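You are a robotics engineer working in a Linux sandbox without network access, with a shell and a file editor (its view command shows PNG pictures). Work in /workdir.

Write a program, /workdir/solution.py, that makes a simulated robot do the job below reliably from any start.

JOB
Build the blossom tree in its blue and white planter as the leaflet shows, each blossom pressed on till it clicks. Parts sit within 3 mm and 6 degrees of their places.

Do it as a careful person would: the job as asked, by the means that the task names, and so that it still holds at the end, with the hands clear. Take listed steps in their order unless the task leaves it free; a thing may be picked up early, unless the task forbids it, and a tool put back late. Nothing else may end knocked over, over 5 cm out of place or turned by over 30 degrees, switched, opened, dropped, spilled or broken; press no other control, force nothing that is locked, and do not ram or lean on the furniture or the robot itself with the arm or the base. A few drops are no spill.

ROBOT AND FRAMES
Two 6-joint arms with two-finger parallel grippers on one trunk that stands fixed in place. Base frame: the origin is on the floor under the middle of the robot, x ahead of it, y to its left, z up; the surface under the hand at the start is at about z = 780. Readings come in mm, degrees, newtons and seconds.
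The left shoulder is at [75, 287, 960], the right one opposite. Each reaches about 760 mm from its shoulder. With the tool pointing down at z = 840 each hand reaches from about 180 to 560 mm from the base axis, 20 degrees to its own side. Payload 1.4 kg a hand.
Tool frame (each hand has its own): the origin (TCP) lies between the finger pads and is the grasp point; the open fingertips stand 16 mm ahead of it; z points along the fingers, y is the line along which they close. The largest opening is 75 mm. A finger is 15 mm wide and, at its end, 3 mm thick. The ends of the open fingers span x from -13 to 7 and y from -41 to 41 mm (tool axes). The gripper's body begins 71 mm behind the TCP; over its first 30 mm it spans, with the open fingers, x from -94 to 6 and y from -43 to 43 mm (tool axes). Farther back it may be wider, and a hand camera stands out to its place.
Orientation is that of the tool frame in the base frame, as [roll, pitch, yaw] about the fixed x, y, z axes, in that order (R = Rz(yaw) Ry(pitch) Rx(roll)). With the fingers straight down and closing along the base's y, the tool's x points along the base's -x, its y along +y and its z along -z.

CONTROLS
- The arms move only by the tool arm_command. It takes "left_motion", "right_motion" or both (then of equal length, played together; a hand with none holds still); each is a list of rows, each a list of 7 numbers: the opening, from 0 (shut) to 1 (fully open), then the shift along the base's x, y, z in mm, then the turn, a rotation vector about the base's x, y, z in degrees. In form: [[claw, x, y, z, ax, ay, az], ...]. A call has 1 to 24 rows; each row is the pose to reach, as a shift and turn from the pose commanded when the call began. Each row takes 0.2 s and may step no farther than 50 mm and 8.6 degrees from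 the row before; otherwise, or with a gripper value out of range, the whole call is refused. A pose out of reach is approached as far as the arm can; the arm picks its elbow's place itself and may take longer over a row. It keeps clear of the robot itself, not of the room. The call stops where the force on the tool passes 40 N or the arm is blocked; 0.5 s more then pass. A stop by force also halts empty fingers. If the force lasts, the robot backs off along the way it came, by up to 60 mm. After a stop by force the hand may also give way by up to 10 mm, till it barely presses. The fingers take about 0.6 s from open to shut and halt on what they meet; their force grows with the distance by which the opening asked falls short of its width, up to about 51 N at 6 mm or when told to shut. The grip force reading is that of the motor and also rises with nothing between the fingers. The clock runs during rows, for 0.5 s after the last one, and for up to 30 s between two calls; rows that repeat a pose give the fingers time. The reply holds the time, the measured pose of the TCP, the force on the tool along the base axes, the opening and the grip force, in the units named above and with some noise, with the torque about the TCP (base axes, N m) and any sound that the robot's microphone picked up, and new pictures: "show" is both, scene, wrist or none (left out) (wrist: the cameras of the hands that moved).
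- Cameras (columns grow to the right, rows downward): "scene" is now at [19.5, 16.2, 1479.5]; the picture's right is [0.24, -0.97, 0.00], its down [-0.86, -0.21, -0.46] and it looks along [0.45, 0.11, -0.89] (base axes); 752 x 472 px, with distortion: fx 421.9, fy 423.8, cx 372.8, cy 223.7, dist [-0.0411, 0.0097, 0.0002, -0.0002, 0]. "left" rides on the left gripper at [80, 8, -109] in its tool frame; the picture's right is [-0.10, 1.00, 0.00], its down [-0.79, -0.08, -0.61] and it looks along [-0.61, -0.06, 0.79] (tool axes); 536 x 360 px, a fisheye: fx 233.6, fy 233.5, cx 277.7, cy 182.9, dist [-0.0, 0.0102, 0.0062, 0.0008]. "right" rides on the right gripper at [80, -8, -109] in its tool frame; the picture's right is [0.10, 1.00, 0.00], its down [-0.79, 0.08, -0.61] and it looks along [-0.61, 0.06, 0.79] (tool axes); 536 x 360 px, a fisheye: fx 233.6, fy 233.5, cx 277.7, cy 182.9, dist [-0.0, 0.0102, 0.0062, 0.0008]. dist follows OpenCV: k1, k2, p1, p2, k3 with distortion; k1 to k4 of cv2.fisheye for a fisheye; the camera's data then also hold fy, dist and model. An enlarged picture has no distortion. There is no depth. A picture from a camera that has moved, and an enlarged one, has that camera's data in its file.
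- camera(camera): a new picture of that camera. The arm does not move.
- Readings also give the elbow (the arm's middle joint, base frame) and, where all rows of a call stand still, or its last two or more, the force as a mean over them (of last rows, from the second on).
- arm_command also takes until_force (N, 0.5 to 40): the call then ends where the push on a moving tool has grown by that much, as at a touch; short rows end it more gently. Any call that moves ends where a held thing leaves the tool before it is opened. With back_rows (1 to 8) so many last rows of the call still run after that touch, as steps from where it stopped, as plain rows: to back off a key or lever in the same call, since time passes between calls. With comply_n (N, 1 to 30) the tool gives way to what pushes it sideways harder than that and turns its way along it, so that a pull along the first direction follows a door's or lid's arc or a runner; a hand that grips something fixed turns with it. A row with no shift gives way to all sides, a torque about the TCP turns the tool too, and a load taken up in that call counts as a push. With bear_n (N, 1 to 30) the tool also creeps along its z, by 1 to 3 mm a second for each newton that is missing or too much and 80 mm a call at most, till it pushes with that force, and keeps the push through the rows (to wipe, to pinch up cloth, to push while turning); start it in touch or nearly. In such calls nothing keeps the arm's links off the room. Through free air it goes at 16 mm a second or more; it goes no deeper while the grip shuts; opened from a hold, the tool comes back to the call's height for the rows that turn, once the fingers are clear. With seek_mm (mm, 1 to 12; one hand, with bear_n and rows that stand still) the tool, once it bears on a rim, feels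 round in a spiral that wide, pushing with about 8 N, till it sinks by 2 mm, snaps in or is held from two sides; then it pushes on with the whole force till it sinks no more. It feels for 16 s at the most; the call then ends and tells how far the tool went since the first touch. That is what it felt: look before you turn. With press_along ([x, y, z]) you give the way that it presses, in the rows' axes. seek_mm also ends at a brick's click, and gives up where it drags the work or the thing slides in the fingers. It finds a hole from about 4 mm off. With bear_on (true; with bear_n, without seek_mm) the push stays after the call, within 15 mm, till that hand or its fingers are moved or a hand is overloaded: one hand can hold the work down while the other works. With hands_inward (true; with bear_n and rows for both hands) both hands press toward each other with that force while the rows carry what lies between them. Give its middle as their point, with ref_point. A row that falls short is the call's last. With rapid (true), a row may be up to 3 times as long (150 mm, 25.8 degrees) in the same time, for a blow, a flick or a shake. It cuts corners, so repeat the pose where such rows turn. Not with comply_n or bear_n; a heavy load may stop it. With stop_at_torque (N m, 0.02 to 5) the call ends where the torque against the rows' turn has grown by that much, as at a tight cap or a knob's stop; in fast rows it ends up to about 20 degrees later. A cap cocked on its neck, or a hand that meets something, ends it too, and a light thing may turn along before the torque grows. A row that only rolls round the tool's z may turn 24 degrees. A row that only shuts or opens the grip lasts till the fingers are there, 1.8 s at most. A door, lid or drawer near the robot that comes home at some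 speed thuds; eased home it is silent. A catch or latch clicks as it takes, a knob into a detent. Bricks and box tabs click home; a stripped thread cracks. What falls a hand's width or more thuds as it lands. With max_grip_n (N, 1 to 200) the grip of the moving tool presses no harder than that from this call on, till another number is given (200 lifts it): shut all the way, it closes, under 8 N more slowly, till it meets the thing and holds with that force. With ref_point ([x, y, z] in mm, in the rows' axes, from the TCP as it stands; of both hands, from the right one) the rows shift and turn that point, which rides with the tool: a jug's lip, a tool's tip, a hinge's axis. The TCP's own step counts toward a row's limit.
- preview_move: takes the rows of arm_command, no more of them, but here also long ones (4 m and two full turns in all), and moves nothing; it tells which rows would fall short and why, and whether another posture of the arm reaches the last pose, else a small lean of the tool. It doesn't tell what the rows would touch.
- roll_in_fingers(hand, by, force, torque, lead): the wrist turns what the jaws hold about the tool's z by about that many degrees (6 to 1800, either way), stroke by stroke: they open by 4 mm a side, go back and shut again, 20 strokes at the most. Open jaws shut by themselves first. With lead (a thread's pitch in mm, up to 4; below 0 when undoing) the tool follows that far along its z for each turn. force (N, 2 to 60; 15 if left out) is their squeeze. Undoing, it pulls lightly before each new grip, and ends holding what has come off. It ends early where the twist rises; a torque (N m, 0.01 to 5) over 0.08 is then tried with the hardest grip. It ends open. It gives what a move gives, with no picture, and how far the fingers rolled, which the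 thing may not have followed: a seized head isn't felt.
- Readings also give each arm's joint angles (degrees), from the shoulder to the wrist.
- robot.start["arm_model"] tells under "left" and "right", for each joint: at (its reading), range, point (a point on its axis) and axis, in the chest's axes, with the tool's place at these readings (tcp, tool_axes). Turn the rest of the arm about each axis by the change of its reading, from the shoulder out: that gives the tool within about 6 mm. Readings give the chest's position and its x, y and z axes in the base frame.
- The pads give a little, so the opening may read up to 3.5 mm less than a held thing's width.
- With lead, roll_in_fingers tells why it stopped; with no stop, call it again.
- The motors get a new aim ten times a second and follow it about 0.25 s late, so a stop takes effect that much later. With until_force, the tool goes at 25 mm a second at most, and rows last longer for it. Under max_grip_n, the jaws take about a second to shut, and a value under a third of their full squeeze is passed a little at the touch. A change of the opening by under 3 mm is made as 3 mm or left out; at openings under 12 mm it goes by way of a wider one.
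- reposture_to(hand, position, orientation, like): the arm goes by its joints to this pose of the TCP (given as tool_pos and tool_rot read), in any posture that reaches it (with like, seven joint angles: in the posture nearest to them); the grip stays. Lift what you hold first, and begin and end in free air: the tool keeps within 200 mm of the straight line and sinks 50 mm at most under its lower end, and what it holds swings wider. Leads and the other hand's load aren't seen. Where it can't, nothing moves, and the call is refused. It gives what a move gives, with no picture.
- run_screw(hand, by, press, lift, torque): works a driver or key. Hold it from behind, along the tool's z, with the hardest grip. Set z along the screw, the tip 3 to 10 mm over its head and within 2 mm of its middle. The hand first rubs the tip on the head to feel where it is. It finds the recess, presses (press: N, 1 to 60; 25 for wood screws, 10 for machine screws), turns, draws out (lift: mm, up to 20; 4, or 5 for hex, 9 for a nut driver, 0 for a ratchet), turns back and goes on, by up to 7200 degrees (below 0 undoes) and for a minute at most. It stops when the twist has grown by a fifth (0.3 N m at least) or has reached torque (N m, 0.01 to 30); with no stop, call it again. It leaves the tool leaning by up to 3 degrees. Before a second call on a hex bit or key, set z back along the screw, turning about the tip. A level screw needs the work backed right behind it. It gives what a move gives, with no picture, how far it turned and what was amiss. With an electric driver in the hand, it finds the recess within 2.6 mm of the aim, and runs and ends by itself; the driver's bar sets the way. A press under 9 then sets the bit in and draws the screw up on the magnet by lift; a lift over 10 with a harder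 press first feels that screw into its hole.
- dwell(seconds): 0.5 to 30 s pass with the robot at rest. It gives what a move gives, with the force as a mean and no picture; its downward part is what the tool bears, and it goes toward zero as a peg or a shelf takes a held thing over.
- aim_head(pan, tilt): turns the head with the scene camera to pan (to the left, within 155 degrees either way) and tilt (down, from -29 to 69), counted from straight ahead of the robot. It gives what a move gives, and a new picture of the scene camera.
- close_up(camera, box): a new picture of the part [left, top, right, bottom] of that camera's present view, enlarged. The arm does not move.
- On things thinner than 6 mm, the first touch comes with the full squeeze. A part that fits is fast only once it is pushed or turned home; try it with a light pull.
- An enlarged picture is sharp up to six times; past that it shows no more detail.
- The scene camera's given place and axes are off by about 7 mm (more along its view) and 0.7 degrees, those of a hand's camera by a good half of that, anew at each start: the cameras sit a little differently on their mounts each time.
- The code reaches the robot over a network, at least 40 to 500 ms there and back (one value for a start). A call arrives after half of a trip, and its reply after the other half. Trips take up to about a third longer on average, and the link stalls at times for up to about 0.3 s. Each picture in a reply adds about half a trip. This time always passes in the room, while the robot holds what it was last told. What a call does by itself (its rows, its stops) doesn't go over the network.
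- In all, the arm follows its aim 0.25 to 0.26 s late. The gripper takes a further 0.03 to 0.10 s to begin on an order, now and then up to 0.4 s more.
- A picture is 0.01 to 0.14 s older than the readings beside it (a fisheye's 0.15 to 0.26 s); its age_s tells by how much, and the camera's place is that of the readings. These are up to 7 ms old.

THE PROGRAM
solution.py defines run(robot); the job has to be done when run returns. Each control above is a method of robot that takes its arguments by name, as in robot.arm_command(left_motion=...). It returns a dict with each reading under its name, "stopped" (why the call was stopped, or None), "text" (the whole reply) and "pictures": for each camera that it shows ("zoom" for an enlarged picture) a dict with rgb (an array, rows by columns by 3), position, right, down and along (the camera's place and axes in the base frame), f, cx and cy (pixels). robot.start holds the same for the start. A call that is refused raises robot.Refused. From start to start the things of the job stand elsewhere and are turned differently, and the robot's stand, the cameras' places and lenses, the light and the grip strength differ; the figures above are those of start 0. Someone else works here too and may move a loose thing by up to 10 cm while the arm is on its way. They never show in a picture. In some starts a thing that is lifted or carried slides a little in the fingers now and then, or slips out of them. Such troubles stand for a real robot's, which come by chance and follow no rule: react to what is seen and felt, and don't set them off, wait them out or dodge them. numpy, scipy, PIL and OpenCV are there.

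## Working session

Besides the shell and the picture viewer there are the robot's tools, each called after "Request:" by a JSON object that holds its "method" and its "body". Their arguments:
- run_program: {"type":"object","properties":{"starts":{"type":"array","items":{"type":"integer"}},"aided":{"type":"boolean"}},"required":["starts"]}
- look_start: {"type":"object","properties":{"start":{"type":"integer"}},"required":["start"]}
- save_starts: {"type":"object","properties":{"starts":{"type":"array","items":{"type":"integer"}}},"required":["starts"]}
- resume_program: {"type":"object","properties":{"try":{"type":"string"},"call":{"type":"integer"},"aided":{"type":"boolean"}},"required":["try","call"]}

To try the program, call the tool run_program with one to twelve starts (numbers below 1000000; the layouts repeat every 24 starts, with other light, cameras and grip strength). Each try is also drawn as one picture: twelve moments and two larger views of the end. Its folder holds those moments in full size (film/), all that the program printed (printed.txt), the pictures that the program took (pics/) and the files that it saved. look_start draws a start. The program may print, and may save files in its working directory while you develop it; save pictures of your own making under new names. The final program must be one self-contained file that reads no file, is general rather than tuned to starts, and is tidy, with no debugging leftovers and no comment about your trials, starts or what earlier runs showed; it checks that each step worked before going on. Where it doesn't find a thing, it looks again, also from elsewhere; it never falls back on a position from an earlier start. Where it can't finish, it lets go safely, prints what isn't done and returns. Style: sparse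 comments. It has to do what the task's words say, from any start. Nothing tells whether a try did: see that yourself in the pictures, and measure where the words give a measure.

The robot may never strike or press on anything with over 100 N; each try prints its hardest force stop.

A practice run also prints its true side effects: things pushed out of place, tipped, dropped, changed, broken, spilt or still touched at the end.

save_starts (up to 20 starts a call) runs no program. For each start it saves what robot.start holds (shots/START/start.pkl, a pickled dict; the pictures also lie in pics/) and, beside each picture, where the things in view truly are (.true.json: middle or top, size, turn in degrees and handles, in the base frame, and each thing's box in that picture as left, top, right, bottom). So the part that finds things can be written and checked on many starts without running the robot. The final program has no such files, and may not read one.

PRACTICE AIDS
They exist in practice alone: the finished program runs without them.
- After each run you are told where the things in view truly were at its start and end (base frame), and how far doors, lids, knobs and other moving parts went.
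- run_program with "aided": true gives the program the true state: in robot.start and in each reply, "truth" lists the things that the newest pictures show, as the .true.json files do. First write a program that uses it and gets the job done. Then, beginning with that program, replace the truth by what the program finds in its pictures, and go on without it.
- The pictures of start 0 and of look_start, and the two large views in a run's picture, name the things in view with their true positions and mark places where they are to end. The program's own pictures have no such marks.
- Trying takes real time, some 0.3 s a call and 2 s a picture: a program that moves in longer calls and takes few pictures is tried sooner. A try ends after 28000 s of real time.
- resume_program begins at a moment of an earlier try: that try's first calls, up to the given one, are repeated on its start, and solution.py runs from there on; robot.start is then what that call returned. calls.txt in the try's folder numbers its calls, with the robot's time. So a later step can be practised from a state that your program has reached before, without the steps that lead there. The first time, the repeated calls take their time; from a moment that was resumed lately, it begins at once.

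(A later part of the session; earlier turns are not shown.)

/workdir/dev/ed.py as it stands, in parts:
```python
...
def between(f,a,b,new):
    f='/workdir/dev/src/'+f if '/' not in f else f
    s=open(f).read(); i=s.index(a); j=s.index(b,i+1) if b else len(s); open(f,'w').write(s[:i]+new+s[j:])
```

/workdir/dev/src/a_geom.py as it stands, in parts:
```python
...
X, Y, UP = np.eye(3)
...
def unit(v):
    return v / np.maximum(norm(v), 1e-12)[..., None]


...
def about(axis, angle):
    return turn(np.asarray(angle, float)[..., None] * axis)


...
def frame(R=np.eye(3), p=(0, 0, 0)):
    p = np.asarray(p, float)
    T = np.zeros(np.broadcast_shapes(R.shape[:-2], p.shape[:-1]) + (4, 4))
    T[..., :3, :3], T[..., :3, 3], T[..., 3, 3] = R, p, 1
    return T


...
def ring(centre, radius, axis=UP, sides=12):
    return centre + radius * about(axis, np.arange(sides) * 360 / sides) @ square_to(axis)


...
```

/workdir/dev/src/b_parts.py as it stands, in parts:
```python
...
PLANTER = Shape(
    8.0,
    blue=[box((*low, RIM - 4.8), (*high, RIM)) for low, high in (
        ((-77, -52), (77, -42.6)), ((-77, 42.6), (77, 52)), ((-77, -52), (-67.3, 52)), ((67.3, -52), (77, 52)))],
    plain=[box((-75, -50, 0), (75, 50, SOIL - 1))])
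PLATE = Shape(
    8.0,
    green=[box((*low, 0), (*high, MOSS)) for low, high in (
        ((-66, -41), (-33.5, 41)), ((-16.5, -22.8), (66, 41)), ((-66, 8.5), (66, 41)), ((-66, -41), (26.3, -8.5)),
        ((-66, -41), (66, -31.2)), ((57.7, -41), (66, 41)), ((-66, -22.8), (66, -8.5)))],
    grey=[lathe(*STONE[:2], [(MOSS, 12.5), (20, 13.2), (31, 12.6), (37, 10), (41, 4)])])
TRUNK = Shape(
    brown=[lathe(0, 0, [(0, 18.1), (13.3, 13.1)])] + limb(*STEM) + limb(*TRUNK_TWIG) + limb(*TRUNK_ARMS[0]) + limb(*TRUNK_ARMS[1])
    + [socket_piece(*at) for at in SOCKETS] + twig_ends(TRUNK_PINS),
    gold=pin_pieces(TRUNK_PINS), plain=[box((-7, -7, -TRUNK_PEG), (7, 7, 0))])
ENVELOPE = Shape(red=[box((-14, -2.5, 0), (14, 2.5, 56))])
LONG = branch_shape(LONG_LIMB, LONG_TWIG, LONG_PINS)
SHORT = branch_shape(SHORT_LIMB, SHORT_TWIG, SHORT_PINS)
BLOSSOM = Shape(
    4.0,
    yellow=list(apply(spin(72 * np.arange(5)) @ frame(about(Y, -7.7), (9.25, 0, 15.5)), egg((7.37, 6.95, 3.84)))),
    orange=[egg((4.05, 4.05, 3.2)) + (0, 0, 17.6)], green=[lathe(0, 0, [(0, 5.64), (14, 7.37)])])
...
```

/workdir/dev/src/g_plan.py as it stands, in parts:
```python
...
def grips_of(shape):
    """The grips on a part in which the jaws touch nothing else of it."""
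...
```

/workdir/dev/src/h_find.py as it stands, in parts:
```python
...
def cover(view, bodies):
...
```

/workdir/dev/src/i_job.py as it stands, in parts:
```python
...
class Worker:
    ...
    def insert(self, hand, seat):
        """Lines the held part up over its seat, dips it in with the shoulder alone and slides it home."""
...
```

```bash
cd /workdir/dev; cat src/h_find.py src/z_dev.py x0.py; cat mc.py; cat ff.sh
```

```text
# ---------------------------------------------------------------- finding things

GOOD = 0.62
LOOKOUTS = [(10, 60), (40, 57), (-25, 57), (5, 69)]
ON_RACK = {TRUNK: (-20, 55), ENVELOPE: (100, 55), LONG: (-30, -45), SHORT: (35, -45)}
BLOB_AREA = {PLANTER: (1200, 14000), PLATE: (1500, 16000), TRUNK: (500, 7000), ENVELOPE: (200, 2200),
             LONG: (150, 2200), SHORT: (150, 2000), BLOSSOM: (90, 3000)}


@functools.cache
def ways_to_lie(shape):
    """Poses in which the part rests on a level at z = 0, other than upright."""
    if shape is PLANTER:
        return []
    if shape is BLOSSOM:
        turns = [about(Y, -55), about(Y, 180)]
    else:
        down = np.unique(ConvexHull(shape.points).equations[:, :3].round(4), axis=0)
        height = ((shape.points - shape.skin.mean(0)) @ down.T).max(0)
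        lowest = height <= np.where(down @ down.T > 0.9, height, np.inf).min(1)
        down = down[lowest & (down[:, 2] > -0.9) & (height < 2.5 * height.min() + 8)]
        turns = [about(unit(np.cross(d, -UP)), np.degrees(np.arccos(-d[2]))) for d in down]
    return [frame(R, (0, 0, -(shape.points @ R[2]).min())) for R in turns]


def cover(view, bodies):
    mask = np.zeros(view.rgb.shape[:2], np.uint8)
    for body in bodies:
        local = apply(inv(view.pose) @ body.pose, body.shape.points)
        for piece in np.split(local, body.shape.first[1:-1]):
            if piece[:, 2].min() > 15:
                cv2.fillConvexPoly(mask, cv2.convexHull(view.pixels(piece).round().astype(np.int32)), 1)
    return cv2.dilate(mask, np.ones((5, 5), np.uint8)) > 0


def best_fit(view, thing, pose, scene, reach, maps):
    """Slides the thing on its level, up to reach mm from the pose, to where it suits the picture best."""
    trial = Body(pose, shape=thing.shape)
    middle = trial.middle
    miss, score = find_shift(view, [trial], scene, reach * view.scale(middle), maps)
    return score, moved(pose, view.on_level(view.project(middle) + miss, middle[2]) - middle)


class Finder:
    def __init__(self, rig):
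        self.rig, self.belief = rig, rig.belief

    def spots(self, view, thing):
        """Rays' points on the work area with the thing's colour that no known thing explains."""
        shape, rig = thing.shape, self.rig
        colour = shape.colours[0]
        known = [t for t in rig.scene if not t.rides_on(thing) and (t.shape.colours[0] in (colour, 'white', 'black') or not t.name)]
        mask = ((likeness(view.rgb, colour) > 0.4) & ~cover(view, known)).astype(np.uint8)
        count, labels = cv2.connectedComponents(cv2.dilate(mask, np.ones((3, 3), np.uint8)))
        found = []
        for label in range(1, count):
            uv = np.argwhere((labels == label) & (mask > 0))[:, ::-1]
            point = view.on_level(uv.mean(0), TABLE + (70 if shape is TRUNK else 20))
            area, (least, most) = len(uv) / view.scale(point) ** 2, BLOB_AREA[shape]
            if least < area < most and 130 < point[0] < 720 and abs(point[1]) < 620:
                found.append(point)
        return found

    def guesses(self, view, thing, point, rests, step):
        """Scores and poses of the thing near the point, best first."""
        shape, maps, found = thing.shape, {}, []
        scene = [body for hand in self.rig.hands for body in hand.bodies]
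        for rest in rests:
            round_about = shape is BLOSSOM and abs(rest[2, 2]) > 0.9
            for yaw in np.arange(0, 72 if round_about else 360, step):
                pose = spin(yaw) @ rest
                middle = apply(pose, shape.middle)
                pose = moved(pose, view.on_level(view.project(point), middle[2]) - middle)
                found.append(best_fit(view, thing, pose, scene, 12 + 0.4 * shape.radius, maps))
        return sorted(found, key=lambda item: -item[0])

    def settle(self, thing, pose):
        """Puts the thing into the belief afresh, resting at about this pose."""
        upright = tilt_of(pose) < 1
        height = 0.3 if upright and thing.shape in (PLANTER, PLATE, RACK) else 4
        lean = 0.3 if upright and thing.shape in (PLANTER, PLATE, RACK, BLOSSOM) else 2 if upright else 10
        thing.parent, thing.local = None, pose
        self.belief.add(thing, [12, 12, height, lean, lean, 8])

    def identify(self, view, thing, point, rests):
        saved, trials = self.belief.save(), []
        guesses = self.guesses(view, thing, point, rests, 12)
        for pose in [pose for score, pose in guesses[:4] if score > max(0.2, 0.8 * guesses[0][0])]:
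            self.settle(thing, pose)
            support = self.belief.fit([view], [thing], self.rig.scene).get(thing, 0)
            if support >= GOOD:
                trials.append((support + find_shift(view, [thing], self.rig.scene, 1)[1], self.belief.save()))
            self.belief.restore(saved)
        if trials:
            self.belief.restore(max(trials, key=lambda trial: trial[0])[1])
        return bool(trials)

    def turn_planter(self, view, planter):
        """The rim looks the same both ways round; the dark hole tells which end is which."""
        marks = HOLE + SOIL * UP + box((-3, -3, 0), (3, 3, 0))
        light = [view.sample(view.project(apply(planter.pose @ spin(a), marks))[None]).mean() for a in (0, 180)]
        if light[1] < light[0]:
            self.settle(planter, planter.pose @ spin(180))
            self.belief.fit([view], [planter], self.rig.scene)
        return min(light) < 0.9 * max(light)

    def level_under(self, view, point, thing):
        """The height of the planter or rack where the ray through the point meets one, else that of the table."""
        eye, level = view.pose[:3, 3], TABLE
        for other in self.rig.things:
            if other.shape in (PLANTER, PLATE, RACK) and not other.rides_on(thing):
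                back = inv(other.pose)
                t = other.shape.hits(apply(back, eye), unit(point - eye)[None] @ back[:3, :3].T).min()
                level = max(level, eye[2] + t * unit(point - eye)[2])
        return level

    def locate(self, thing, camera, whole):
        """Looks for a thing in a camera's whole picture, enlarging each likely spot."""
        rig, shape, spots = self.rig, thing.shape, []
        if shape is STAND:
            return self.locate_stand(thing, whole)
        if thing.slot is None:
            self.belief.add(thing, [1] * 6)
        for point in self.spots(whole, thing):
            rests = [shift(0, 0, TABLE + RACK_TOP)] if shape in ON_RACK else []
            for level in {TABLE, self.level_under(whole, point, thing)} if thing in rig.things else [TABLE]:
                lying = [moved(rest, (level + 2) * UP) for rest in ways_to_lie(shape)]
                rests += lying + [shift(0, 0, level + BOARD_TOP / 2 * (shape is BLOSSOM))] * (shape not in ON_RACK)
            score = self.guesses(whole, thing, point, rests, 24)[0][0]
            spots.append((score - (thing in rig.things) * norm(point - thing.middle) / 1500, point, rests))
        for _, point, rests in sorted(spots, key=lambda spot: -spot[0])[:4]:
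            view = rig.zoom(camera, point, 1.2 * shape.radius + 25)
            if view and self.identify(view, thing, point, rests) and (shape is not PLANTER or self.turn_planter(view, thing)):
                if thing not in rig.things:
                    rig.things.append(thing)
                return True
        return False

    def track(self, root, camera):
        """Follows the planter or the rack, with all that is on it, to where it was moved. Gives each part's support."""
        rig, start, maps, found = self.rig, root.local, {}, []
        group = [thing for thing in rig.things if thing.rides_on(root) and thing.shape is not RACK]
        view = group and rig.zoom(camera, root.middle, root.shape.radius + 110)
        if not view:
            return {}
        for yaw in range(-30, 31, 6):
            root.local = start @ spin(yaw)
            middle = np.mean([thing.middle for thing in group], 0)
            miss, score = find_shift(view, group, rig.scene, 125 * view.scale(middle), maps)
            found.append((score, moved(root.local, view.on_level(view.project(middle) + miss, middle[2]) - middle)))
        root.local = start
        saved = self.belief.save()
        self.settle(root, max(found, key=lambda item: item[0])[1])
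        support = rig.look([camera], np.mean([thing.middle for thing in group], 0), root.shape.radius + 30, group)
        best = max(support.values(), default=0)
        if best < GOOD:
            self.belief.restore(saved)
            return dict.fromkeys(group, 0)
        return support | {root: best}

    def recognise(self, thing, seats, camera):
        """Looks whether the thing sits in one of the seats."""
        rig, saved, trials = self.rig, self.belief.save(), []
        for place in {tuple(seat.pose[:3, 3].round()) for seat in seats}:
            view = rig.zoom(camera, vec(*place) + thing.shape.middle * UP, thing.shape.radius + 40)
            for seat in [seat for seat in seats if view and norm(seat.pose[:3, 3] - place) < 1]:
                self.seat(thing, seat)
                support = self.belief.fit([view], [t for t in rig.things if t.rides_on(thing.root)], rig.scene)
                trials.append((support.get(thing, 0), self.belief.save()))
                self.belief.restore(saved)
        support, state = max(trials, key=lambda trial: trial[0], default=(0, saved))
        self.belief.restore(state if support >= GOOD else saved)
        return support >= GOOD

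    def seat(self, thing, seat):
        thing.parent, thing.local = seat.parent, seat.local
        self.belief.add(thing, [1, 1, 2, 3, 3, 3])

    def locate_stand(self, stand, view):
        """The leaflet's stand, from the outline of its sheet."""
        maps = {}

        def best_of(poses, reach):
            return max((best_fit(view, stand, pose, self.rig.scene, reach, maps) for pose in poses), key=lambda f: f[0])

        _, pose = best_of([frame(about(UP, yaw), (x, y, TABLE)) for yaw in (-96, -90, -84)
                           for x in range(280, 581, 60) for y in range(-660, -399, 65)], 50)
        score, stand.local = best_of(pose @ spin(np.arange(-6, 7, 2)), 35)
        if score > 0.22:
            self.rig.things.append(stand)
        return score > 0.22


# ---- development only
import pickle, os, time
from PIL import Image
np.set_printoptions(precision=2, suppress=True, linewidth=200)
DOWN = np.diag([-1., 1, -1])
class Dev:
    n = 0; log = []; pics = {}; robot = None; looks = 0; truth = {}; t = 0; out = None
def say(*a):
    if Dev.out is None: Dev.out = open('dev.txt', 'w')
    print(f'[{Dev.n}]', *a, file=Dev.out, flush=True)
import io, glob, json
G = globals()
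def freeze(obj, path, robot=None):
    named = {id(v): k for k, v in G.items() if isinstance(v, (Shape, type)) and not k.startswith('_') and getattr(v, '__module__', __name__) == __name__}
    named.update({id(f): i for i, f in enumerate(FINGERS)})
    class P(pickle.Pickler):
        def persistent_id(self, o):
            if id(o) in named: return ('g', named[id(o)])
            if o is Dev.robot and o is not None: return ('robot',)
            if isinstance(o, np.ndarray) and o.ndim == 3 and o.dtype == np.float32 and o.size > 1e5: return ('pic', Dev.pics.get(float(o[::37, ::41].sum(dtype=np.float64))), o.shape)
    with open(path, 'wb') as f: P(f).dump(obj)
def thaw(path, robot=None):
    files = sorted(glob.glob(os.path.dirname(path) + '/pics/*.png'))
    seen = {}
    class U(pickle.Unpickler):
        def persistent_load(self, k):
            if k[0] == 'g': return FINGERS[k[1]] if isinstance(k[1], int) else G[k[1]]
            if k[0] == 'robot': return robot
            if robot is None and k[1] is not None:
                for f in files[max(0, k[1] - 3):k[1] + 4] + files[::-1]:
                    a = np.array(Image.open(f).convert('RGB')).astype(np.float32)
                    if float(a[::37, ::41].sum(dtype=np.float64)) == keys[k[1]]: return a
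            return np.zeros(k[2], np.float32)
    keys = {v: k for k, v in pickle.load(open(os.path.dirname(path) + '/pics.pkl', 'rb')).items()}
    return U(open(path, 'rb')).load()
def note_pictures(r):
    for p in (r.get('pictures') or {}).values():
        Dev.pics.setdefault(float(np.asarray(p['rgb'], np.float32)[::37, ::41].sum(dtype=np.float64)), len(Dev.pics))
        pickle.dump(Dev.pics, open('pics.pkl', 'wb'))
_init = Rig.__init__
def init(self, robot):
    Dev.robot = robot; note_pictures(robot.start); Dev.truth = robot.start.get('truth'); _init(self, robot)
Rig.__init__ = init
def draw(view, things, scene, gamma=.8):
    im = np.ascontiguousarray((255 * (view.rgb / 255) ** gamma).astype(np.uint8))
    for t in things:
        e = Edges(view, t, scene, 1.5)
        if not e.count: continue
        m, w = e.match(.7)
        for p, ww in zip(e.uv, w):
            cv2.circle(im, tuple((p * 16).round().astype(int)), 14, (0, 255, 255) if ww > .15 else (255, 0, 255), -1, cv2.LINE_AA, 4)
    return im
_call, _fit, _follow = Rig.call, Belief.fit, Rig.follow
def call(self, name, **kw):
    r = _call(self, name, **kw); Dev.n += 1; note_pictures(r)
    if r.get('truth'):
        Dev.truth = r['truth']
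    Dev.log.append(dict(n=Dev.n, call=name, kw=kw, **{k: v for k, v in r.items() if k != 'pictures'}))
    for l in r['text'].split('\n'):
        if any(w in l.lower() for w in ('heard', 'out of reach')): say('HEARD', l)
    if r['stopped']: say('STOP', r['stopped'])
    return r
def fit(self, views, things, scene):
    before = {t: t.local for t in things}; t0 = time.process_time()
    freeze((self, views, things, scene), f'F{Dev.looks+1:03d}.pk')
    r = _fit(self, views, things, scene); Dev.looks += 1
    say(f'look{Dev.looks} {time.process_time()-t0:.1f}s', ' '.join(f'{t.name}:{s:.2f}' + ('' if t.slot is None else '(%.1f,%.1f)' % tuple(norm(gap(t.local, before[t]).reshape(2, 3)))) for t, s in r.items()))
    for i, v in enumerate(views):
        im = draw(v, things, scene); cv2.putText(im, f'{Dev.looks} c{Dev.n}', (3, 16), 0, .6, (255, 0, 255), 2)
        Image.fromarray(im).save(f'L{Dev.looks:03d}_{i}.jpg', quality=88)
    return r
def follow(self, hand, path):
    q0 = hand.q; _follow(self, hand, path)
    Dev.log[-1]['move'] = (hand.side, q0, path[-1], hand.q, hand.aim, hand.sense, hand.learnt.copy(), hand.held and hand.held.name)
Rig.call, Belief.fit, Rig.follow = call, fit, follow
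def dump(): pickle.dump(Dev.log, open('log.pkl', 'wb'))
NAMES = {'planter': PLANTER, 'moss plate': PLATE, 'tree trunk': TRUNK, 'lucky envelope': ENVELOPE, 'long branch': LONG, 'short branch': SHORT, 'blossom': BLOSSOM, 'branch rack': RACK, 'blossom tree leaflet': STAND}
def compare(rig, only=None):
    T = Dev.truth['things'] if isinstance(Dev.truth, dict) else Dev.truth or []
    o = []
    for b in only or rig.things:
        c = [t for t in T if NAMES.get(t['name']) is b.shape]
        if not c: continue
        t = min(c, key=lambda t: norm(b.middle - t['centre'])); dy = wrap(yaw_of(b.pose) - t['yaw'])
        if b.shape is BLOSSOM: dy = (dy + 36) % 72 - 36
        o.append('%s(%.0f,%.0f,%.0f|%.0f,%.0f/%d)' % (b.name[:5], *(b.middle - t['centre']), dy, tilt_of(b.pose), t['tilt']))
    return ' '.join(o)
def from_truth(rig):
    out = {}
    for t in Dev.truth['things'] if isinstance(Dev.truth, dict) else Dev.truth:
        s = NAMES.get(t['name'])
        if s is None: continue
        T = frame(about(UP, t['yaw']), t['centre']) @ frame(p=-s.middle)
        b = Body(T, None, s, t['name']); rig.things.append(b); out.setdefault(t['name'], []).append(b)
        if s in (RACK, STAND): continue
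        flat = s in (PLANTER, PLATE, BLOSSOM)
        if flat: b.local[2, 3] = 788 if 785 < T[2, 3] < 792 else 780
        rig.belief.add(b, [8, 8, .3, .3, .3, 3] if flat else [8, 8, 1, 2, 2, 3])
    return out
def mark(job, *more):
    freeze((job, more), f'C{Dev.n:03d}.pk'); say('CHECKPOINT', Dev.n)
_run = run
def main(robot): _run(robot)
def run(robot):
    try: main(robot)
    finally: dump()

from feas import *
# mc.py kind n seed : dropped part, is there a chain?
kind=sys.argv[1]; n=int(sys.argv[2]); r=np.random.default_rng(int(sys.argv[3]))
idx={'trunk':1,'env':2,'long':3,'short':4,'ud':5,'lie':5}[kind]
for it in range(n):
    s=int(r.integers(24)); job=world(s); P=job.planner; M=job.steps[0].parts[0]; job.clearings=[apply(M.pose,(x,0,0))[:2] for x in (0,-50,50)]
    k=idx+int(r.integers(6))*(idx==5)
    for st in job.steps[:k]:
        p=[p for p in st.parts if p in job.rig.things and p.parent in (None,job.rack)]
        if not p: continue
        p=p[0]; p.parent,p.local=st.base,st.goals[0].local; st.part=p; job.fast+=[p]*(p.shape is BLOSSOM)
    step=job.steps[k]; c=[p for p in step.parts if p in job.rig.things and p.parent in (None,job.rack)]
    if not c: continue
    part=c[0]; job.lost+=c[1:]; src=part.middle; others=P.obstacles(part)[:-1]
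    while True:
        w=ways_to_lie(part.shape); rest=w[1] if kind=='ud' else w[0] if kind=='lie' else w[r.integers(2)]
        at=src+r.uniform()*(job.planter.middle-src)+r.normal(0,60,3)
        pose=spin(r.uniform(0,360))@rest; pose=moved(pose,vec(*(at-apply(pose,part.shape.middle))[:2],TABLE))
        if job.rack.shape.distance(apply(inv(job.rack.pose),apply(pose,part.shape.skin)),2)<1: pose=moved(pose,8.5*UP)
        if at[0]>215 and all(o.shape.distance(apply(inv(o.pose),apply(pose,part.shape.skin)),2)>0 for o in others): break
    part.parent,part.local=None,pose; t0=time.time(); d='%2d (%.0f,%.0f,%.0f) '%(s,*part.middle)
    for i in range(5):
        try: part,p=job.choose(step)
        except Trouble: d+='NONE'; break
        d+=describe(p); part.parent,part.local=p.seat.parent,p.seat.local
        if p.seat in step.goals: break
        d+='>T(%.0f,%.0f,%.0f|%.0f) '%(*part.middle,tilt_of(part.pose)) if p.seat.parent is None else '>S '
        if part.shape is BLOSSOM and 75<tilt_of(part.pose)<100: q=spin(yaw_of(part.pose@frame(about(Y,tilt_of(part.pose)))))@ways_to_lie(BLOSSOM)[0]; part.local=moved(q,vec(*part.pose[:2,3],780))
    print(kind,d,'%.0fs'%(time.time()-t0),flush=True)
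cd /workdir/dev; (python3 feas.py 0 2 4 6 8 10 12 14 16 18 20 22 > /tmp/f1.txt 2>&1 & python3 feas.py 1 3 5 7 9 11 13 15 17 19 21 23 > /tmp/f2.txt 2>&1; wait); cat /tmp/f1.txt /tmp/f2.txt | sort -n
```

```bash
cd /workdir/dev; cat src/c_vision.py; cat feas.py
```

```text
# ---------------------------------------------------------------- pictures

class Body:
    """Something posed relative to a parent. With a slot in the belief, that pose is uncertain."""

    def __init__(self, local=np.eye(4), parent=None, shape=None, name=''):
        self.local, self.parent, self.shape, self.name = local, parent, shape, name
        self.slot = self.rest = None

    @property
    def pose(self):
        return self.local if self.parent is None else self.parent.pose @ self.local

    @property
    def middle(self):
        return apply(self.pose, self.shape.middle)

    @property
    def root(self):
        """The lowest part of the stack that this one is built on."""
        return self if self.parent is None or self.parent.shape is None else self.parent.root

    def rides_on(self, other):
        return self is other or (self.parent is not None and self.parent.rides_on(other))

    def twists(self, point):
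        """Shift of the point (mm) and turn (radians), in base axes, for each error term."""
        pose = self.pose
        axes = np.radians(pose[:3, :3].T)
        return np.block([[pose[:3, :3], np.cross(axes, point - pose[:3, 3]).T], [np.zeros((3, 3)), axes.T]])

    def correct(self, error):
        self.local = self.local @ frame(turn(error[3:]), error[:3])


def camera_pose(picture):
    axes = np.array([picture['right'], picture['down'], picture['along']], float).T
    return frame(turn(turn_of(axes)), picture['position'])


class View(Body):
    """A picture that rides on a camera; its axes are right, down and along."""

    def __init__(self, picture, camera, camera_as_read):
        super().__init__(inv(camera_as_read) @ camera_pose(picture), camera)
        self.rgb = np.asarray(picture['rgb'], np.float32)
        self.f = vec(picture['f'], picture.get('fy', picture['f']))
        self.centre = vec(picture['cx'], picture['cy'])
        self.fisheye = picture.get('model') == 'fisheye'
        self.dist = picture.get('dist')
        self.size = vec(self.rgb.shape[1], self.rgb.shape[0])

    def stretch(self, xy):
        k, r2 = self.dist, np.minimum(dot(xy, xy), 3)[..., None]
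        if self.fisheye:
            return 1 + r2 * (k[0] + r2 * (k[1] + r2 * (k[2] + r2 * k[3])))
        return 1 if k is None else 1 + r2 * (k[0] + r2 * (k[1] + r2 * k[4]))

    def pixels(self, local):
        if self.fisheye:
            xy = unit(local[..., :2]) * np.arctan2(norm(local[..., :2]), local[..., 2])[..., None]
        else:
            xy = local[..., :2] / np.maximum(local[..., 2:], 1.0)
        return xy * self.stretch(xy) * self.f + self.centre

    def project(self, points):
        return self.pixels(apply(inv(self.pose), points))

    def slopes(self, points):
        """Change of each point's pixel for a mm along each base axis."""
        points = np.asarray(points)[..., None, :]
        return (self.project(points + 0.1 * np.eye(3)) - self.project(points)) * 10

    def scale(self, point):
        """Pixels per mm at the point."""
        return self.f[0] / norm(point - self.pose[:3, 3])

    def rays(self, uv):
        seen = xy = (np.asarray(uv, float) - self.centre) / self.f
        for _ in range(0 if self.dist is None else 6):
            xy = seen / self.stretch(xy)
        r = norm(xy)[..., None]
        local = np.concatenate([unit(xy) * np.sin(r), np.cos(r)] if self.fisheye else [xy, np.ones_like(r)], -1)
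        return unit(local) @ self.pose[:3, :3].T

    def on_level(self, uv, z):
        rays, eye = self.rays(uv), self.pose[:3, 3]
        return eye + rays * (z - eye[2]) / np.minimum(rays[..., 2:], -1e-3)

    def inside(self, uv, margin=0):
        return ((uv >= margin) & (uv <= self.size - 1 - margin)).all(-1)

    def sample(self, uv):
        uv = uv.astype(np.float32)
        return cv2.remap(self.rgb, uv[..., 0], uv[..., 1], cv2.INTER_LINEAR, borderMode=cv2.BORDER_REPLICATE)


def unhidden(eye, points, scene):
    """Which of the points nothing of the scene hides from the eye."""
    free = np.ones(len(points), bool)
    for other in scene:
        back = inv(other.pose)
        t = other.shape.hits(apply(back, eye), unit(points - eye) @ back[:3, :3].T)
        free &= t.min(1) > norm(points - eye) - 1.5
    return free


def share_seen(eye, points, scene):
    return unhidden(eye, points, scene).sum() / max(len(points), 1)


def likeness(rgb, colour):
    """How much each pixel looks like the colour, from 0 to 1."""
    r, g, b = (rgb[..., i] + 3 for i in range(3))
    rg, gb = (r - g) / (r + g), (g - b) / (g + b)
    if colour == 'blue':
        return ramp((b - r) / (b + r), 0.08, 0.22) * ramp(-gb, 0.03, 0.10)
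    if colour == 'green':
        return ramp(-rg, 0.04, 0.13) * ramp(gb, 0.10, 0.22)
    if colour == 'red':
        return ramp(rg, 0.28, 0.42)
    if colour == 'yellow':
        return ramp(gb, 0.42, 0.58) * ramp(rg, -0.03, 0.02) * ramp(rg, 0.34, 0.26)
    if colour == 'orange':
        return ramp(rg, 0.22, 0.32) * ramp(gb, 0.2, 0.35)
    if colour == 'gold':
        return ramp(gb, 0.30, 0.48) * ramp(rg, -0.03, 0.03)
    if colour == 'brown':
        return ramp(rg - gb, -0.09, -0.02) * ramp(rg, 0.04, 0.09) * ramp(rg, 0.36, 0.28) * ramp(g, 125, 90)
    if colour == 'black':
        return ramp(g, 125, 85) * ramp(np.abs(rg), 0.17, 0.11) * ramp(np.abs(gb), 0.24, 0.16)
    if colour == 'white':
        return ramp(b, 50, 150) * ramp(np.abs(rg), 0.13, 0.08) * ramp(np.abs(gb), 0.18, 0.11)
    return ramp(np.abs(rg), 0.11, 0.06) * ramp(np.abs(gb), 0.19, 0.12)


def outline(view, thing, scene, spacing=6):
    """The thing's visible colour borders: points in its frame, pixels, outward normals and colours."""
    shape = thing.shape
    local = apply(inv(view.pose) @ thing.pose, shape.points)
    flat = view.pixels(local)
    found = [np.zeros((0, 4))]
    for i, colour in enumerate(shape.colours):
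        span = slice(shape.first[i], shape.first[i + 1])
        if colour == 'plain' or local[span, 2].min() < 15:
            continue
        a = cv2.convexHull((local[span, :2] / local[span, 2:]).astype(np.float32), returnPoints=False)[:, 0] + span.start
        b = np.roll(a, -1)
        ends = np.r_[0, np.cumsum(norm(flat[b] - flat[a]))]
        at = np.arange(spacing / 2, ends[-1], max(spacing, ends[-1] / 150))
        side = np.searchsorted(ends, at) - 1
        found.append(np.c_[a[side], b[side], (at - ends[side]) / np.diff(ends)[side], np.full(len(at), i)])
    found = np.vstack(found)
    a, b, piece = found[:, [0, 1, 3]].T.astype(int)
    part = found[:, 2:3]
    point = local[a] * (1 - part) + local[b] * part
    uv = view.pixels(point)
    normal = unit(view.pixels(point + 0.1 * unit(local[b] - local[a])) - uv) @ np.array([[0, -1], [1, 0]])
    colours = shape.colours[piece]
    keep = np.nonzero(view.inside(uv, 4))[0]
    rays, eye = view.rays(uv + 1.5 * normal), view.pose[:3, 3]
    for other in [thing] + [o for o in scene if o is not thing]:
        back = inv(other.pose)
        t = other.shape.hits(apply(back, eye), rays[keep] @ back[:3, :3].T)
        alike = (colours[keep][:, None] == other.shape.colours) | (other is thing and 'black' in colours)
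        keep = keep[~((t < norm(point[keep])[:, None] - 1.5) | (alike & np.isfinite(t))).any(1)]
    own = shape.points[a] * (1 - part) + shape.points[b] * part
    return own[keep], uv[keep], normal[keep], colours[keep]


class Edges:
    """Candidate picture edges across the outline of one thing in one view, within reach (mm) of it."""

    def __init__(self, view, thing, scene, reach):
        self.view, self.thing = view, thing
        self.scale = view.scale(thing.middle)
        self.points, self.uv, self.normal, colours = outline(view, thing, scene, np.clip(2 * self.scale, 3, 6))
        self.count = len(self.uv)
        if not self.count:
            return
        reach = int(np.clip(reach * self.scale, 3, 30))
        t = np.arange(-reach - 4, reach + 5)
        line = self.uv[:, None] + t[:, None] * self.normal[:, None]
        side = self.normal[:, None, ::-1] * [1.5, -1.5]
        rgb = (view.sample(line - side) + view.sample(line) + view.sample(line + side)) / 3
        like = np.zeros(rgb.shape[:2], np.float32)
        for colour in set(colours):
            like[colours == colour] = likeness(rgb[colours == colour], colour)
        step = norm(rgb[:, 2:] - rgb[:, :-2])
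        before, here, after = step[:, 2:-4], step[:, 3:-3], step[:, 4:-2]
        inner = (like[:, :-8] + like[:, 1:-7] + like[:, 2:-6]) / 3
        outer = (like[:, 6:-2] + like[:, 7:-1] + like[:, 8:]) / 3
        peak = (here >= before) & (here > after)
        self.score = peak * ramp(here, 4, 30) ** 0.5 * np.clip(inner - outer + 0.25 * inner * ramp(here, 25, 70), 0, 1)
        self.offset = t[4:-4] + np.clip((after - before) / np.maximum(2 * (2 * here - before - after), 1e-6), -0.5, 0.5)

    def match(self, width):
        """Pixels from each outline point to its best edge within about width (mm), and that edge's weight."""
        now = dot(self.view.project(apply(self.thing.pose, self.points)) - self.uv, self.normal)
        miss = self.offset - now[:, None]
        weight = self.score / (1 + (miss / max(1.0, width * self.scale)) ** 2) ** 2
        best = weight.argmax(1)[:, None]
        return np.take_along_axis(miss, best, 1)[:, 0], np.take_along_axis(weight, best, 1)[:, 0]

    def support(self):
        """The share of the outline that the picture bears out."""
        return float(np.mean(self.match(0.7)[1] > 0.15))

    def evidence(self, width):
        """Information matrix and vector for the thing's twist about its middle, capped by the model's accuracy."""
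        miss, weight = self.match(width)
        points = apply(self.thing.pose, self.points)
        slope = rotate(self.view.slopes(points), self.normal)
        rows = np.c_[slope, np.cross(points - self.thing.middle, slope)]
        weighted = rows.T * weight / max(0.6, width * self.scale / 2) ** 2
        floor = np.diag(np.repeat([1, 1 / self.thing.shape.radius], 3) * self.thing.shape.accuracy) ** 2
        cap = np.linalg.inv(np.eye(6) + weighted @ rows @ floor)
        return cap @ weighted @ rows, cap @ weighted @ miss


def find_shift(view, things, scene, reach, maps=None):
    """The picture shift, up to reach pixels, that best lays the things' outlines on their colours, and its score."""
    step = max(1, int(round(min(reach / 24, 1.2 * view.scale(things[0].middle)))))
    n = int(reach / step) + 1
    maps = {} if maps is None else maps
    total, count = np.zeros((2 * n + 1, 2 * n + 1), np.float32), 0
    for thing in things:
        _, uv, normal, colours = outline(view, thing, scene, max(3, 3 * step))
        for colour in set(colours):
            if (colour, step, n) not in maps:
                small = cv2.resize(view.rgb, None, fx=1 / step, fy=1 / step, interpolation=cv2.INTER_AREA)
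                like = cv2.GaussianBlur(likeness(small, colour), (0, 0), 1.0)
                maps[colour, step, n] = cv2.copyMakeBorder(like, *[n + 4] * 4, cv2.BORDER_REPLICATE)
            for sign in (1, -1):
                at = (uv[colours == colour] + 0.5) / step - 0.5 - sign * 1.5 * normal[colours == colour]
                for u, v in np.round(at).astype(int) + 4:
                    total += sign * maps[colour, step, n][v:v + 2 * n + 1, u:u + 2 * n + 1]
        count += len(uv)
    v, u = np.mgrid[-n:n + 1, -n:n + 1]
    total = total / max(count, 10) * (1 - 0.15 * (u ** 2 + v ** 2) / n ** 2)
    best = np.unravel_index(total.argmax(), total.shape)
    return vec(u[best], v[best]) * step, float(total[best])
from dv2 import *
class FakeRobot:
    def __init__(s,st): s.start=st
def world(s):
    os.chdir('/tmp'); st=shot(s); job=Job(FakeRobot(st)); job.lost=[]; rig=job.rig; T=true_of(s)
    def put(b,t):
        b.local=frame(about(UP,t['yaw']),t['centre'])@frame(p=-b.shape.middle); rig.things.append(b)
        if b.shape is BLOSSOM and t['tilt']>20:
            r=spin({0:76}.get(s,t['yaw']))@ways_to_lie(BLOSSOM)[t['tilt']>100]; b.local=moved(r,vec(*t['centre'][:2],780)-apply(r,BLOSSOM.middle)*(1,1,0))
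    g=lambda n:[t for t in T if t['name']==n]
    K=job.racked[0]; put(job.planter,g('planter')[0]); put(job.steps[0].parts[0],g('moss plate')[0]); put(K,g('tree trunk')[0]); K.local[2,3]=818
    for b,t in zip(job.blossoms,g('blossom')): put(b,t)
    for t in g('blossom tree leaflet')[:1]: put(Body(shape=STAND),t)
    job.rack.local=frame(about(UP,yaw_of(K.pose)),K.pose[:3,3])@shift(20,-55,-RACK_TOP); rig.things+=[job.rack]+job.racked[1:]
    for b in job.racked: b.parent=job.rack; b.local=shift(*ON_RACK[b.shape],RACK_TOP)
    job.lost=[b for b in job.blossoms if b not in rig.things]
    if os.environ.get('JIT'):
        r=np.random.default_rng(int(os.environ['JIT'])*100+s)
        for h in rig.hands: h.tool.errors=np.r_[r.normal(0,1,6)*(.8,.4,.5,1.3,2,2),np.zeros(6)]
        job.planter.local=moved(job.planter.local@spin(r.uniform(-8,8)),vec(r.uniform(-5,25),r.uniform(-15,15),0))
        job.rack.local=moved(job.rack.local@spin(r.uniform(-8,8)),vec(r.uniform(-35,35),r.uniform(-10,40),0))
    for h in rig.hands: pose_hand(h,PARK)
    return job
def pose_hand(h,q):
    h.q=q.copy(); h.belief.drive(h.tool,h.q)
    for body, link in zip(h.limbs, h.arm.links(h.q)[1:]): body.local = link
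def describe(p):
    g=p.grip.pose
    return '%s%.1f w%.0f t%.0f'%(p.hand.side[0],p.cost,p.grip.width,180-tilt_of(g))
if __name__=='__main__':
  for s in map(int,sys.argv[1:]) if sys.argv[1:] else range(24):
    job=world(s); o=[];t0=time.time(); M=job.steps[0].parts[0]; job.clearings=[apply(M.pose,(x,0,0))[:2] for x in (0,-50,50)]
    for step in job.steps:
        d=''
        if step is job.steps[1]:
            for b in job.hemmed_in():
                p=job.planner.choose(b,job.table_stops(b,job.clearings[:3])); d+='(NOC)' if p is None else '(C%.1f)'%p.cost
                if p: b.local=p.seat.local
        if not any(p in job.rig.things and p.parent in(None,job.rack) for p in step.parts): o.append('-'); continue
        for i in range(5):
            try: part,p=job.choose(step)
            except Trouble: d+='NONE'; part=step.parts[0]; p=Plan(None,None,step.goals[0],0); 
            else: d+=describe(p) if part.shape is not BLOSSOM else '%s%.1f'%(p.hand.side[0],p.cost)
            if 'NONE' in d and part.shape is BLOSSOM: break
            part.parent,part.local=p.seat.parent,p.seat.local
            if p.seat in step.goals: step.part=part; job.fast+=[part]*(part.shape is BLOSSOM); break
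            d+='>T ' if p.seat.parent is None else '>S '
            if part.shape is BLOSSOM and abs(tilt_of(part.pose)-90)<1: r=spin(yaw_of(part.pose@frame(about(Y,90))))@ways_to_lie(BLOSSOM)[0]; part.local=moved(r,vec(*part.pose[:2,3],780)); d+='!'
        if part.shape is BLOSSOM and step.base.shape is not TRUNK: p=job.pinch_plan(step); d+='[%s]'%('NO' if p is None else '%s%.1f'%(p.hand.side[0],p.cost))
        o.append(d)
    print('%2d'%s,'|'.join(o),'%.0fs'%(time.time()-t0),flush=True)
```

```bash
cd /workdir/dev; cat > /tmp/w.py <<'E'
from dv2 import *
for n,shape in dict(TRUNK=TRUNK,LONG=LONG,SHORT=SHORT,ENV=ENVELOPE,PLATE=PLATE).items():
    vol=np.array([ConvexHull(p).volume for p in np.split(shape.points,shape.first[1:-1])])
    com=vol@shape.centres/vol.sum()
    print(n,com,shape.skin.mean(0))
    for mid in (com,shape.skin.mean(0)):
      def height(d): return ((shape.points-mid)@d.T).max(0)
      down=np.unique(ConvexHull(shape.points).equations[:,:3].round(4),axis=0)
      for d in sorted(down,key=height):
        m=[height(unit(ring(d,r,d))).min()-height(d) for r in (.03,.1,.25,.4)]
        if m[0]>0: print('   ',d,round(height(d),1),np.round(m,1))
      print()
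E
python3 /tmp/w.py 2>&1 || (cp /tmp/w.py w_.py; python3 w_.py)
```

```text
Traceback (most recent call last):
  File "/tmp/w.py", line 1, in <module>
    from dv2 import *
ModuleNotFoundError: No module named 'dv2'
TRUNK [ 5.79 -0.   42.78] [ 6.51 -0.08 48.32]
    [-0.04 -0.99  0.1 ] 14.0 [0.5 1.7 4.3 9.8]
    [-0.04  0.99  0.1 ] 14.0 [0.5 1.7 4.3 9.8]
    [ 0.05 -1.    0.08] 14.2 [0.2 0.6 5.7 9.7]
    [0.05 1.   0.08] 14.2 [0.2 0.6 5.7 9.7]
    [ 0.82  0.   -0.58] 41.7 [ 0.2  0.5  0.4 -0.4]
    [-0.81 -0.   -0.59] 52.3 [ 0.2  0.4  0.1 -1.1]
    [-0.91  0.    0.41] 59.3 [ 0.2  0.5  0.1 -1.4]
    [-1.  0. -0.] 59.4 [ 0.1  0.1 -0.8 -2.6]
    [ 0. -0. -1.] 70.8 [ 0.  -0.2 -1.8 -4.6]
    [ 0.83 -0.    0.55] 77.5 [ 0.  -0.2 -1.8 -4.7]

    [-0.04 -0.99  0.1 ] 13.4 [ 0.6  1.9  4.8 10.6]
    [-0.04  0.99  0.1 ] 13.5 [ 0.6  1.9  4.8 10.6]
    [ 0.05 -1.    0.08] 13.7 [ 0.2  0.6  5.9 11. ]
    [0.05 1.   0.08] 13.8 [ 0.2  0.6  5.9 11. ]
    [ 0.82  0.   -0.58] 44.3 [ 0.2  0.5  0.4 -0.6]
    [-0.81 -0.   -0.59] 56.1 [ 0.2  0.4 -0.  -1.4]
    [-0.91  0.    0.41] 57.7 [ 0.2  0.5  0.1 -1.3]
    [-1.  0. -0.] 60.1 [ 0.2  0.4 -0.1 -1.6]
    [ 0.83 -0.    0.55] 73.8 [ 0.2  0.3 -0.6 -2.9]

LONG [-20.38  -1.5   18.45] [-25.95  -1.8   22.31]
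    [0.06 0.95 0.32] 8.6 [0.1 0.3 0.8 1.1]
    [0.09 0.91 0.4 ] 8.7 [0.  0.1 0.4 0.8]
    [0.05 0.97 0.25] 8.7 [0.1 0.4 1.2 1.9]
    [0.03 1.   0.04] 8.9 [0.1 0.3 1.  2.4]
    [-0.27 -0.87 -0.41] 11.5 [0.4 1.3 3.1 4.5]
    [-0.   -0.94 -0.33] 13.6 [ 0.   0.1 -0.1 -0.3]
    [ 0.36 -0.92 -0.15] 16.1 [0.1 0.2 0.3 0.1]
    [-0.52 -0.   -0.85] 20.4 [ 0.1  0.1 -0.  -0.5]
    [ 0.81 -0.22  0.55] 20.6 [ 0.1  0.3  0.3 -0. ]
    [-0.52  0.22 -0.83] 20.7 [ 0.  -0.  -0.4 -1.1]
    [ 0.8  -0.37  0.47] 20.9 [ 0.1  0.1 -0.1 -0.7]
    [-0.39 -0.39  0.84] 40.9 [ 0.   0.  -0.7 -2.1]

    [0.09 0.91 0.4 ] 7.9 [0.1 0.2 1.  1.8]
    [0.06 0.95 0.32] 8.0 [0.1 0.1 0.8 1.7]
    [-0.27 -0.87 -0.41] 11.3 [0.5 1.6 3.8 5.7]
    [ 0.36 -0.92 -0.15] 18.5 [ 0.   0.  -0.2 -0.8]
    [-0.52 -0.   -0.85] 20.8 [ 0.1  0.1 -0.1 -0.7]
    [-0.52  0.22 -0.83] 21.1 [ 0.   0.  -0.3 -1.1]
    [ 0.81 -0.22  0.55] 23.0 [ 0.   0.  -0.4 -1.1]
    [ 0.8  -0.37  0.47] 23.4 [ 0.1  0.3  0.3 -0.1]
    [-0.39 -0.39  0.84] 35.4 [ 0.   0.  -0.5 -1.7]

SHORT [10.81 -3.04 14.6 ] [13.72 -4.38 18.27]
    [-0.08  1.    0.04] 10.9 [0.2 0.6 1.2 1.6]
    [-0.39  0.43  0.82] 10.9 [0.1 0.4 0.8 1. ]
    [-0.21  0.86  0.46] 11.7 [0.1 0.3 0.5 0.6]
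    [-0.22  0.84  0.5 ] 11.7 [0.  0.1 0.4 0.4]
    [-0.31  0.68  0.67] 11.8 [ 0.   0.  -0.2 -0. ]
    [ 0.57 -0.63 -0.53] 12.8 [0.5 1.6 3.7 5.4]
    [-0.96 -0.27  0.04] 16.3 [0.1 0.3 0.6 0.6]
    [-0.97 -0.26  0.04] 16.4 [0.  0.4 0.7 0.6]
    [-0.89 -0.44 -0.14] 17.9 [ 0.   0.  -0.2 -0.4]
    [ 0.66 -0.   -0.75] 18.0 [ 0.   0.  -0.3 -0.9]
    [-0.97  0.22  0.04] 18.0 [ 0.   0.  -0.3 -0.9]
    [-0.97  0.23  0.05] 18.0 [ 0.   0.  -0.3 -0.9]
    [-0.67 -0.67 -0.33] 20.5 [ 0.1  0.2  0.2 -0.3]
    [-0.4  -0.79 -0.47] 20.9 [ 0.1  0.2  0.2 -0.1]

    [-0.39  0.43  0.82] 9.6 [0.2 0.6 1.4 1.9]
    [-0.22  0.84  0.5 ] 11.6 [ 0.  -0.  -0.3 -0.6]
    [-0.21  0.86  0.46] 11.7 [ 0.   0.  -0.1 -0.4]
    [-0.1   0.98  0.17] 12.2 [0.1 0.2 0.4 0.5]
    [-0.08  1.    0.04] 12.3 [0.1 0.4 0.7 0.8]
    [ 0.57 -0.63 -0.53] 12.3 [0.5 1.7 4.  5.9]
    [-0.96 -0.27  0.04] 18.6 [ 0.   0.1  0.  -0.4]
    [-0.96 -0.26  0.07] 18.6 [ 0.   0.1 -0.1 -0.6]
    [-0.4  -0.79 -0.47] 22.7 [ 0.  -0.  -0.4 -1. ]
    [-0.67 -0.67 -0.33] 22.8 [ 0.1  0.2  0.1 -0.4]

ENV [ 0.  0. 28.] [-0.    0.   29.79]
    [ 0. -1.  0.] 2.5 [0.4 1.4 3.3 5. ]
    [ 0.  1. -0.] 2.5 [0.4 1.4 3.3 5. ]
    [-1. -0. -0.] 14.0 [ 0.1  0.2  0.2 -0.1]
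    [ 1. -0. -0.] 14.0 [ 0.1  0.2  0.2 -0.1]
    [-0. -0. -1.] 28.0 [ 0.1  0.1 -0.2 -1.1]
    [-0. -0.  1.] 28.0 [ 0.1  0.1 -0.2 -1.1]

    [ 0. -1.  0.] 2.5 [0.4 1.4 3.3 5. ]
    [ 0.  1. -0.] 2.5 [0.4 1.4 3.3 5. ]
    [-1. -0. -0.] 14.0 [ 0.1  0.2  0.2 -0.1]
    [ 1. -0. -0.] 14.0 [ 0.1  0.2  0.2 -0.1]
    [-0. -0.  1.] 26.2 [ 0.1  0.1 -0.2 -0.9]
    [-0. -0. -1.] 29.8 [ 0.1  0.1 -0.3 -1.2]

PLATE [0.33 0.98 5.76] [1.46 0.89 6.33]
    [-0. -0. -1.] 5.8 [ 1.2  4.   9.5 14.5]
    [-0.   -0.58  0.81] 26.3 [0.2 1.  2.3 3.2]
    [-0.39  0.    0.92] 28.2 [0.2 0.5 0.7 0.4]
    [0.  0.8 0.6] 33.4 [0.4 1.2 2.4 2.8]
    [-0.15  0.55  0.82] 33.7 [0.2 0.6 0.9 0.5]
    [-0.15  0.55  0.82] 33.7 [0.2 0.6 0.9 0.5]
    [-0.15  0.55  0.82] 33.7 [0.1 0.6 0.9 0.5]
    [-0.  1. -0.] 40.0 [ 0.   0.  -0.7 -2. ]
    [-0. -1.  0.] 42.0 [ 0.   0.  -0.7 -2.2]
    [1. 0. 0.] 65.7 [ 0.  -0.1 -1.4 -3.9]
    [-1. -0. -0.] 66.3 [ 0.  -0.1 -1.4 -3.9]

    [-0. -0. -1.] 6.3 [ 1.2  4.   9.5 14.4]
    [-0.   -0.58  0.81] 25.8 [0.2 1.  2.4 3.3]
    [-0.39  0.    0.92] 28.2 [0.2 0.4 0.5 0.1]
    [0.  0.8 0.6] 33.2 [0.4 1.2 2.3 2.9]
    [-0.15  0.55  0.82] 33.4 [0.2 0.6 0.8 0.4]
    [-0.15  0.55  0.82] 33.4 [0.2 0.6 0.9 0.5]
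    [-0.15  0.55  0.82] 33.4 [0.2 0.6 0.9 0.4]
    [-0.  1. -0.] 40.1 [ 0.  -0.  -0.8 -2.2]
    [-0. -1.  0.] 41.9 [ 0.  -0.  -0.8 -2.4]
    [1. 0. 0.] 64.5 [ 0.  -0.2 -1.5 -4. ]
    [-1. -0. -0.] 67.5 [ 0.  -0.2 -1.6 -4.2]
```

```bash
cd /workdir/dev; rm -f w_.py; cat > /tmp/e.py <<'E'
import sys; sys.path.insert(0,'/workdir/dev')
from ed import *
between('h_find.py','''@functools.cache
def ways_to_lie''','''def cover(view''','''@functools.cache
def ways_to_lie(shape):
    """Poses in which the part rests on a level at z = 0, other than upright; the firmest come first."""
    if shape is PLANTER:
        return []
    if shape is BLOSSOM:
        turns = [about(Y, -55), about(Y, 180)]
    else:
        volumes = [ConvexHull(piece).volume for piece in np.split(shape.points, shape.first[1:-1])]
        points = shape.points - np.average(shape.centres, 0, volumes)
        down = np.unique(ConvexHull(points).equations[:, :3].round(4), axis=0)
        height = (points @ down.T).max(0)
        firm = np.array([(points @ unit(ring(d, 0.3, d)).T).max(0).min() for d in down]) - height
        lowest = height <= np.where(down @ down.T > 0.95, height, np.inf).min(1)
        down = [down[i] for i in np.argsort(-firm) if lowest[i] and firm[i] > 0.25 and down[i, 2] > -0.9]
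        turns = [about(unit(np.cross(d, -UP)), np.degrees(np.arccos(-d[2]))) for d in down[:4]]
    return [frame(R, (0, 0, -(shape.points @ R[2]).min())) for R in turns]


''')
E
cat ed.py; python3 /tmp/e.py; sed -n 1,35p src/h_find.py | tail -26; python3 -c "
from dv2 import *
for s in (TRUNK,LONG,SHORT,ENVELOPE,PLATE): print([r[2,:3].round(2).tolist() for r in ways_to_lie(s)], len(grips_of(s)))"
```

```text
def sub(f,a,b):
    f='/workdir/dev/src/'+f if '/' not in f else f
    s=open(f).read(); assert s.count(a)==1,(f,s.count(a),a); open(f,'w').write(s.replace(a,b))
def between(f,a,b,new):
    f='/workdir/dev/src/'+f if '/' not in f else f
    s=open(f).read(); i=s.index(a); j=s.index(b,i+1) if b else len(s); open(f,'w').write(s[:i]+new+s[j:])


@functools.cache
def ways_to_lie(shape):
    """Poses in which the part rests on a level at z = 0, other than upright; the firmest come first."""
    if shape is PLANTER:
        return []
    if shape is BLOSSOM:
        turns = [about(Y, -55), about(Y, 180)]
    else:
        volumes = [ConvexHull(piece).volume for piece in np.split(shape.points, shape.first[1:-1])]
        points = shape.points - np.average(shape.centres, 0, volumes)
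        down = np.unique(ConvexHull(points).equations[:, :3].round(4), axis=0)
        height = (points @ down.T).max(0)
        firm = np.array([(points @ unit(ring(d, 0.3, d)).T).max(0).min() for d in down]) - height
        lowest = height <= np.where(down @ down.T > 0.95, height, np.inf).min(1)
        down = [down[i] for i in np.argsort(-firm) if lowest[i] and firm[i] > 0.25 and down[i, 2] > -0.9]
        turns = [about(unit(np.cross(d, -UP)), np.degrees(np.arccos(-d[2]))) for d in down[:4]]
    return [frame(R, (0, 0, -(shape.points @ R[2]).min())) for R in turns]


def cover(view, bodies):
    mask = np.zeros(view.rgb.shape[:2], np.uint8)
    for body in bodies:
        local = apply(inv(view.pose) @ body.pose, body.shape.points)
        for piece in np.split(local, body.shape.first[1:-1]):
[[0.04, -0.99, -0.1], [0.04, 0.99, -0.1]] 708
[[0.27, 0.87, 0.41], [-0.06, -0.95, -0.32]] 722
[[-0.57, 0.63, 0.53], [0.08, -1.0, -0.04], [0.39, -0.43, -0.82], [0.96, 0.27, -0.04]] 741
[[-0.0, 1.0, 0.0], [-0.0, -1.0, 0.0]] 340
[[0.0, 0.58, -0.81], [-0.0, -0.8, -0.6], [0.39, 0.0, -0.92]] 302
```

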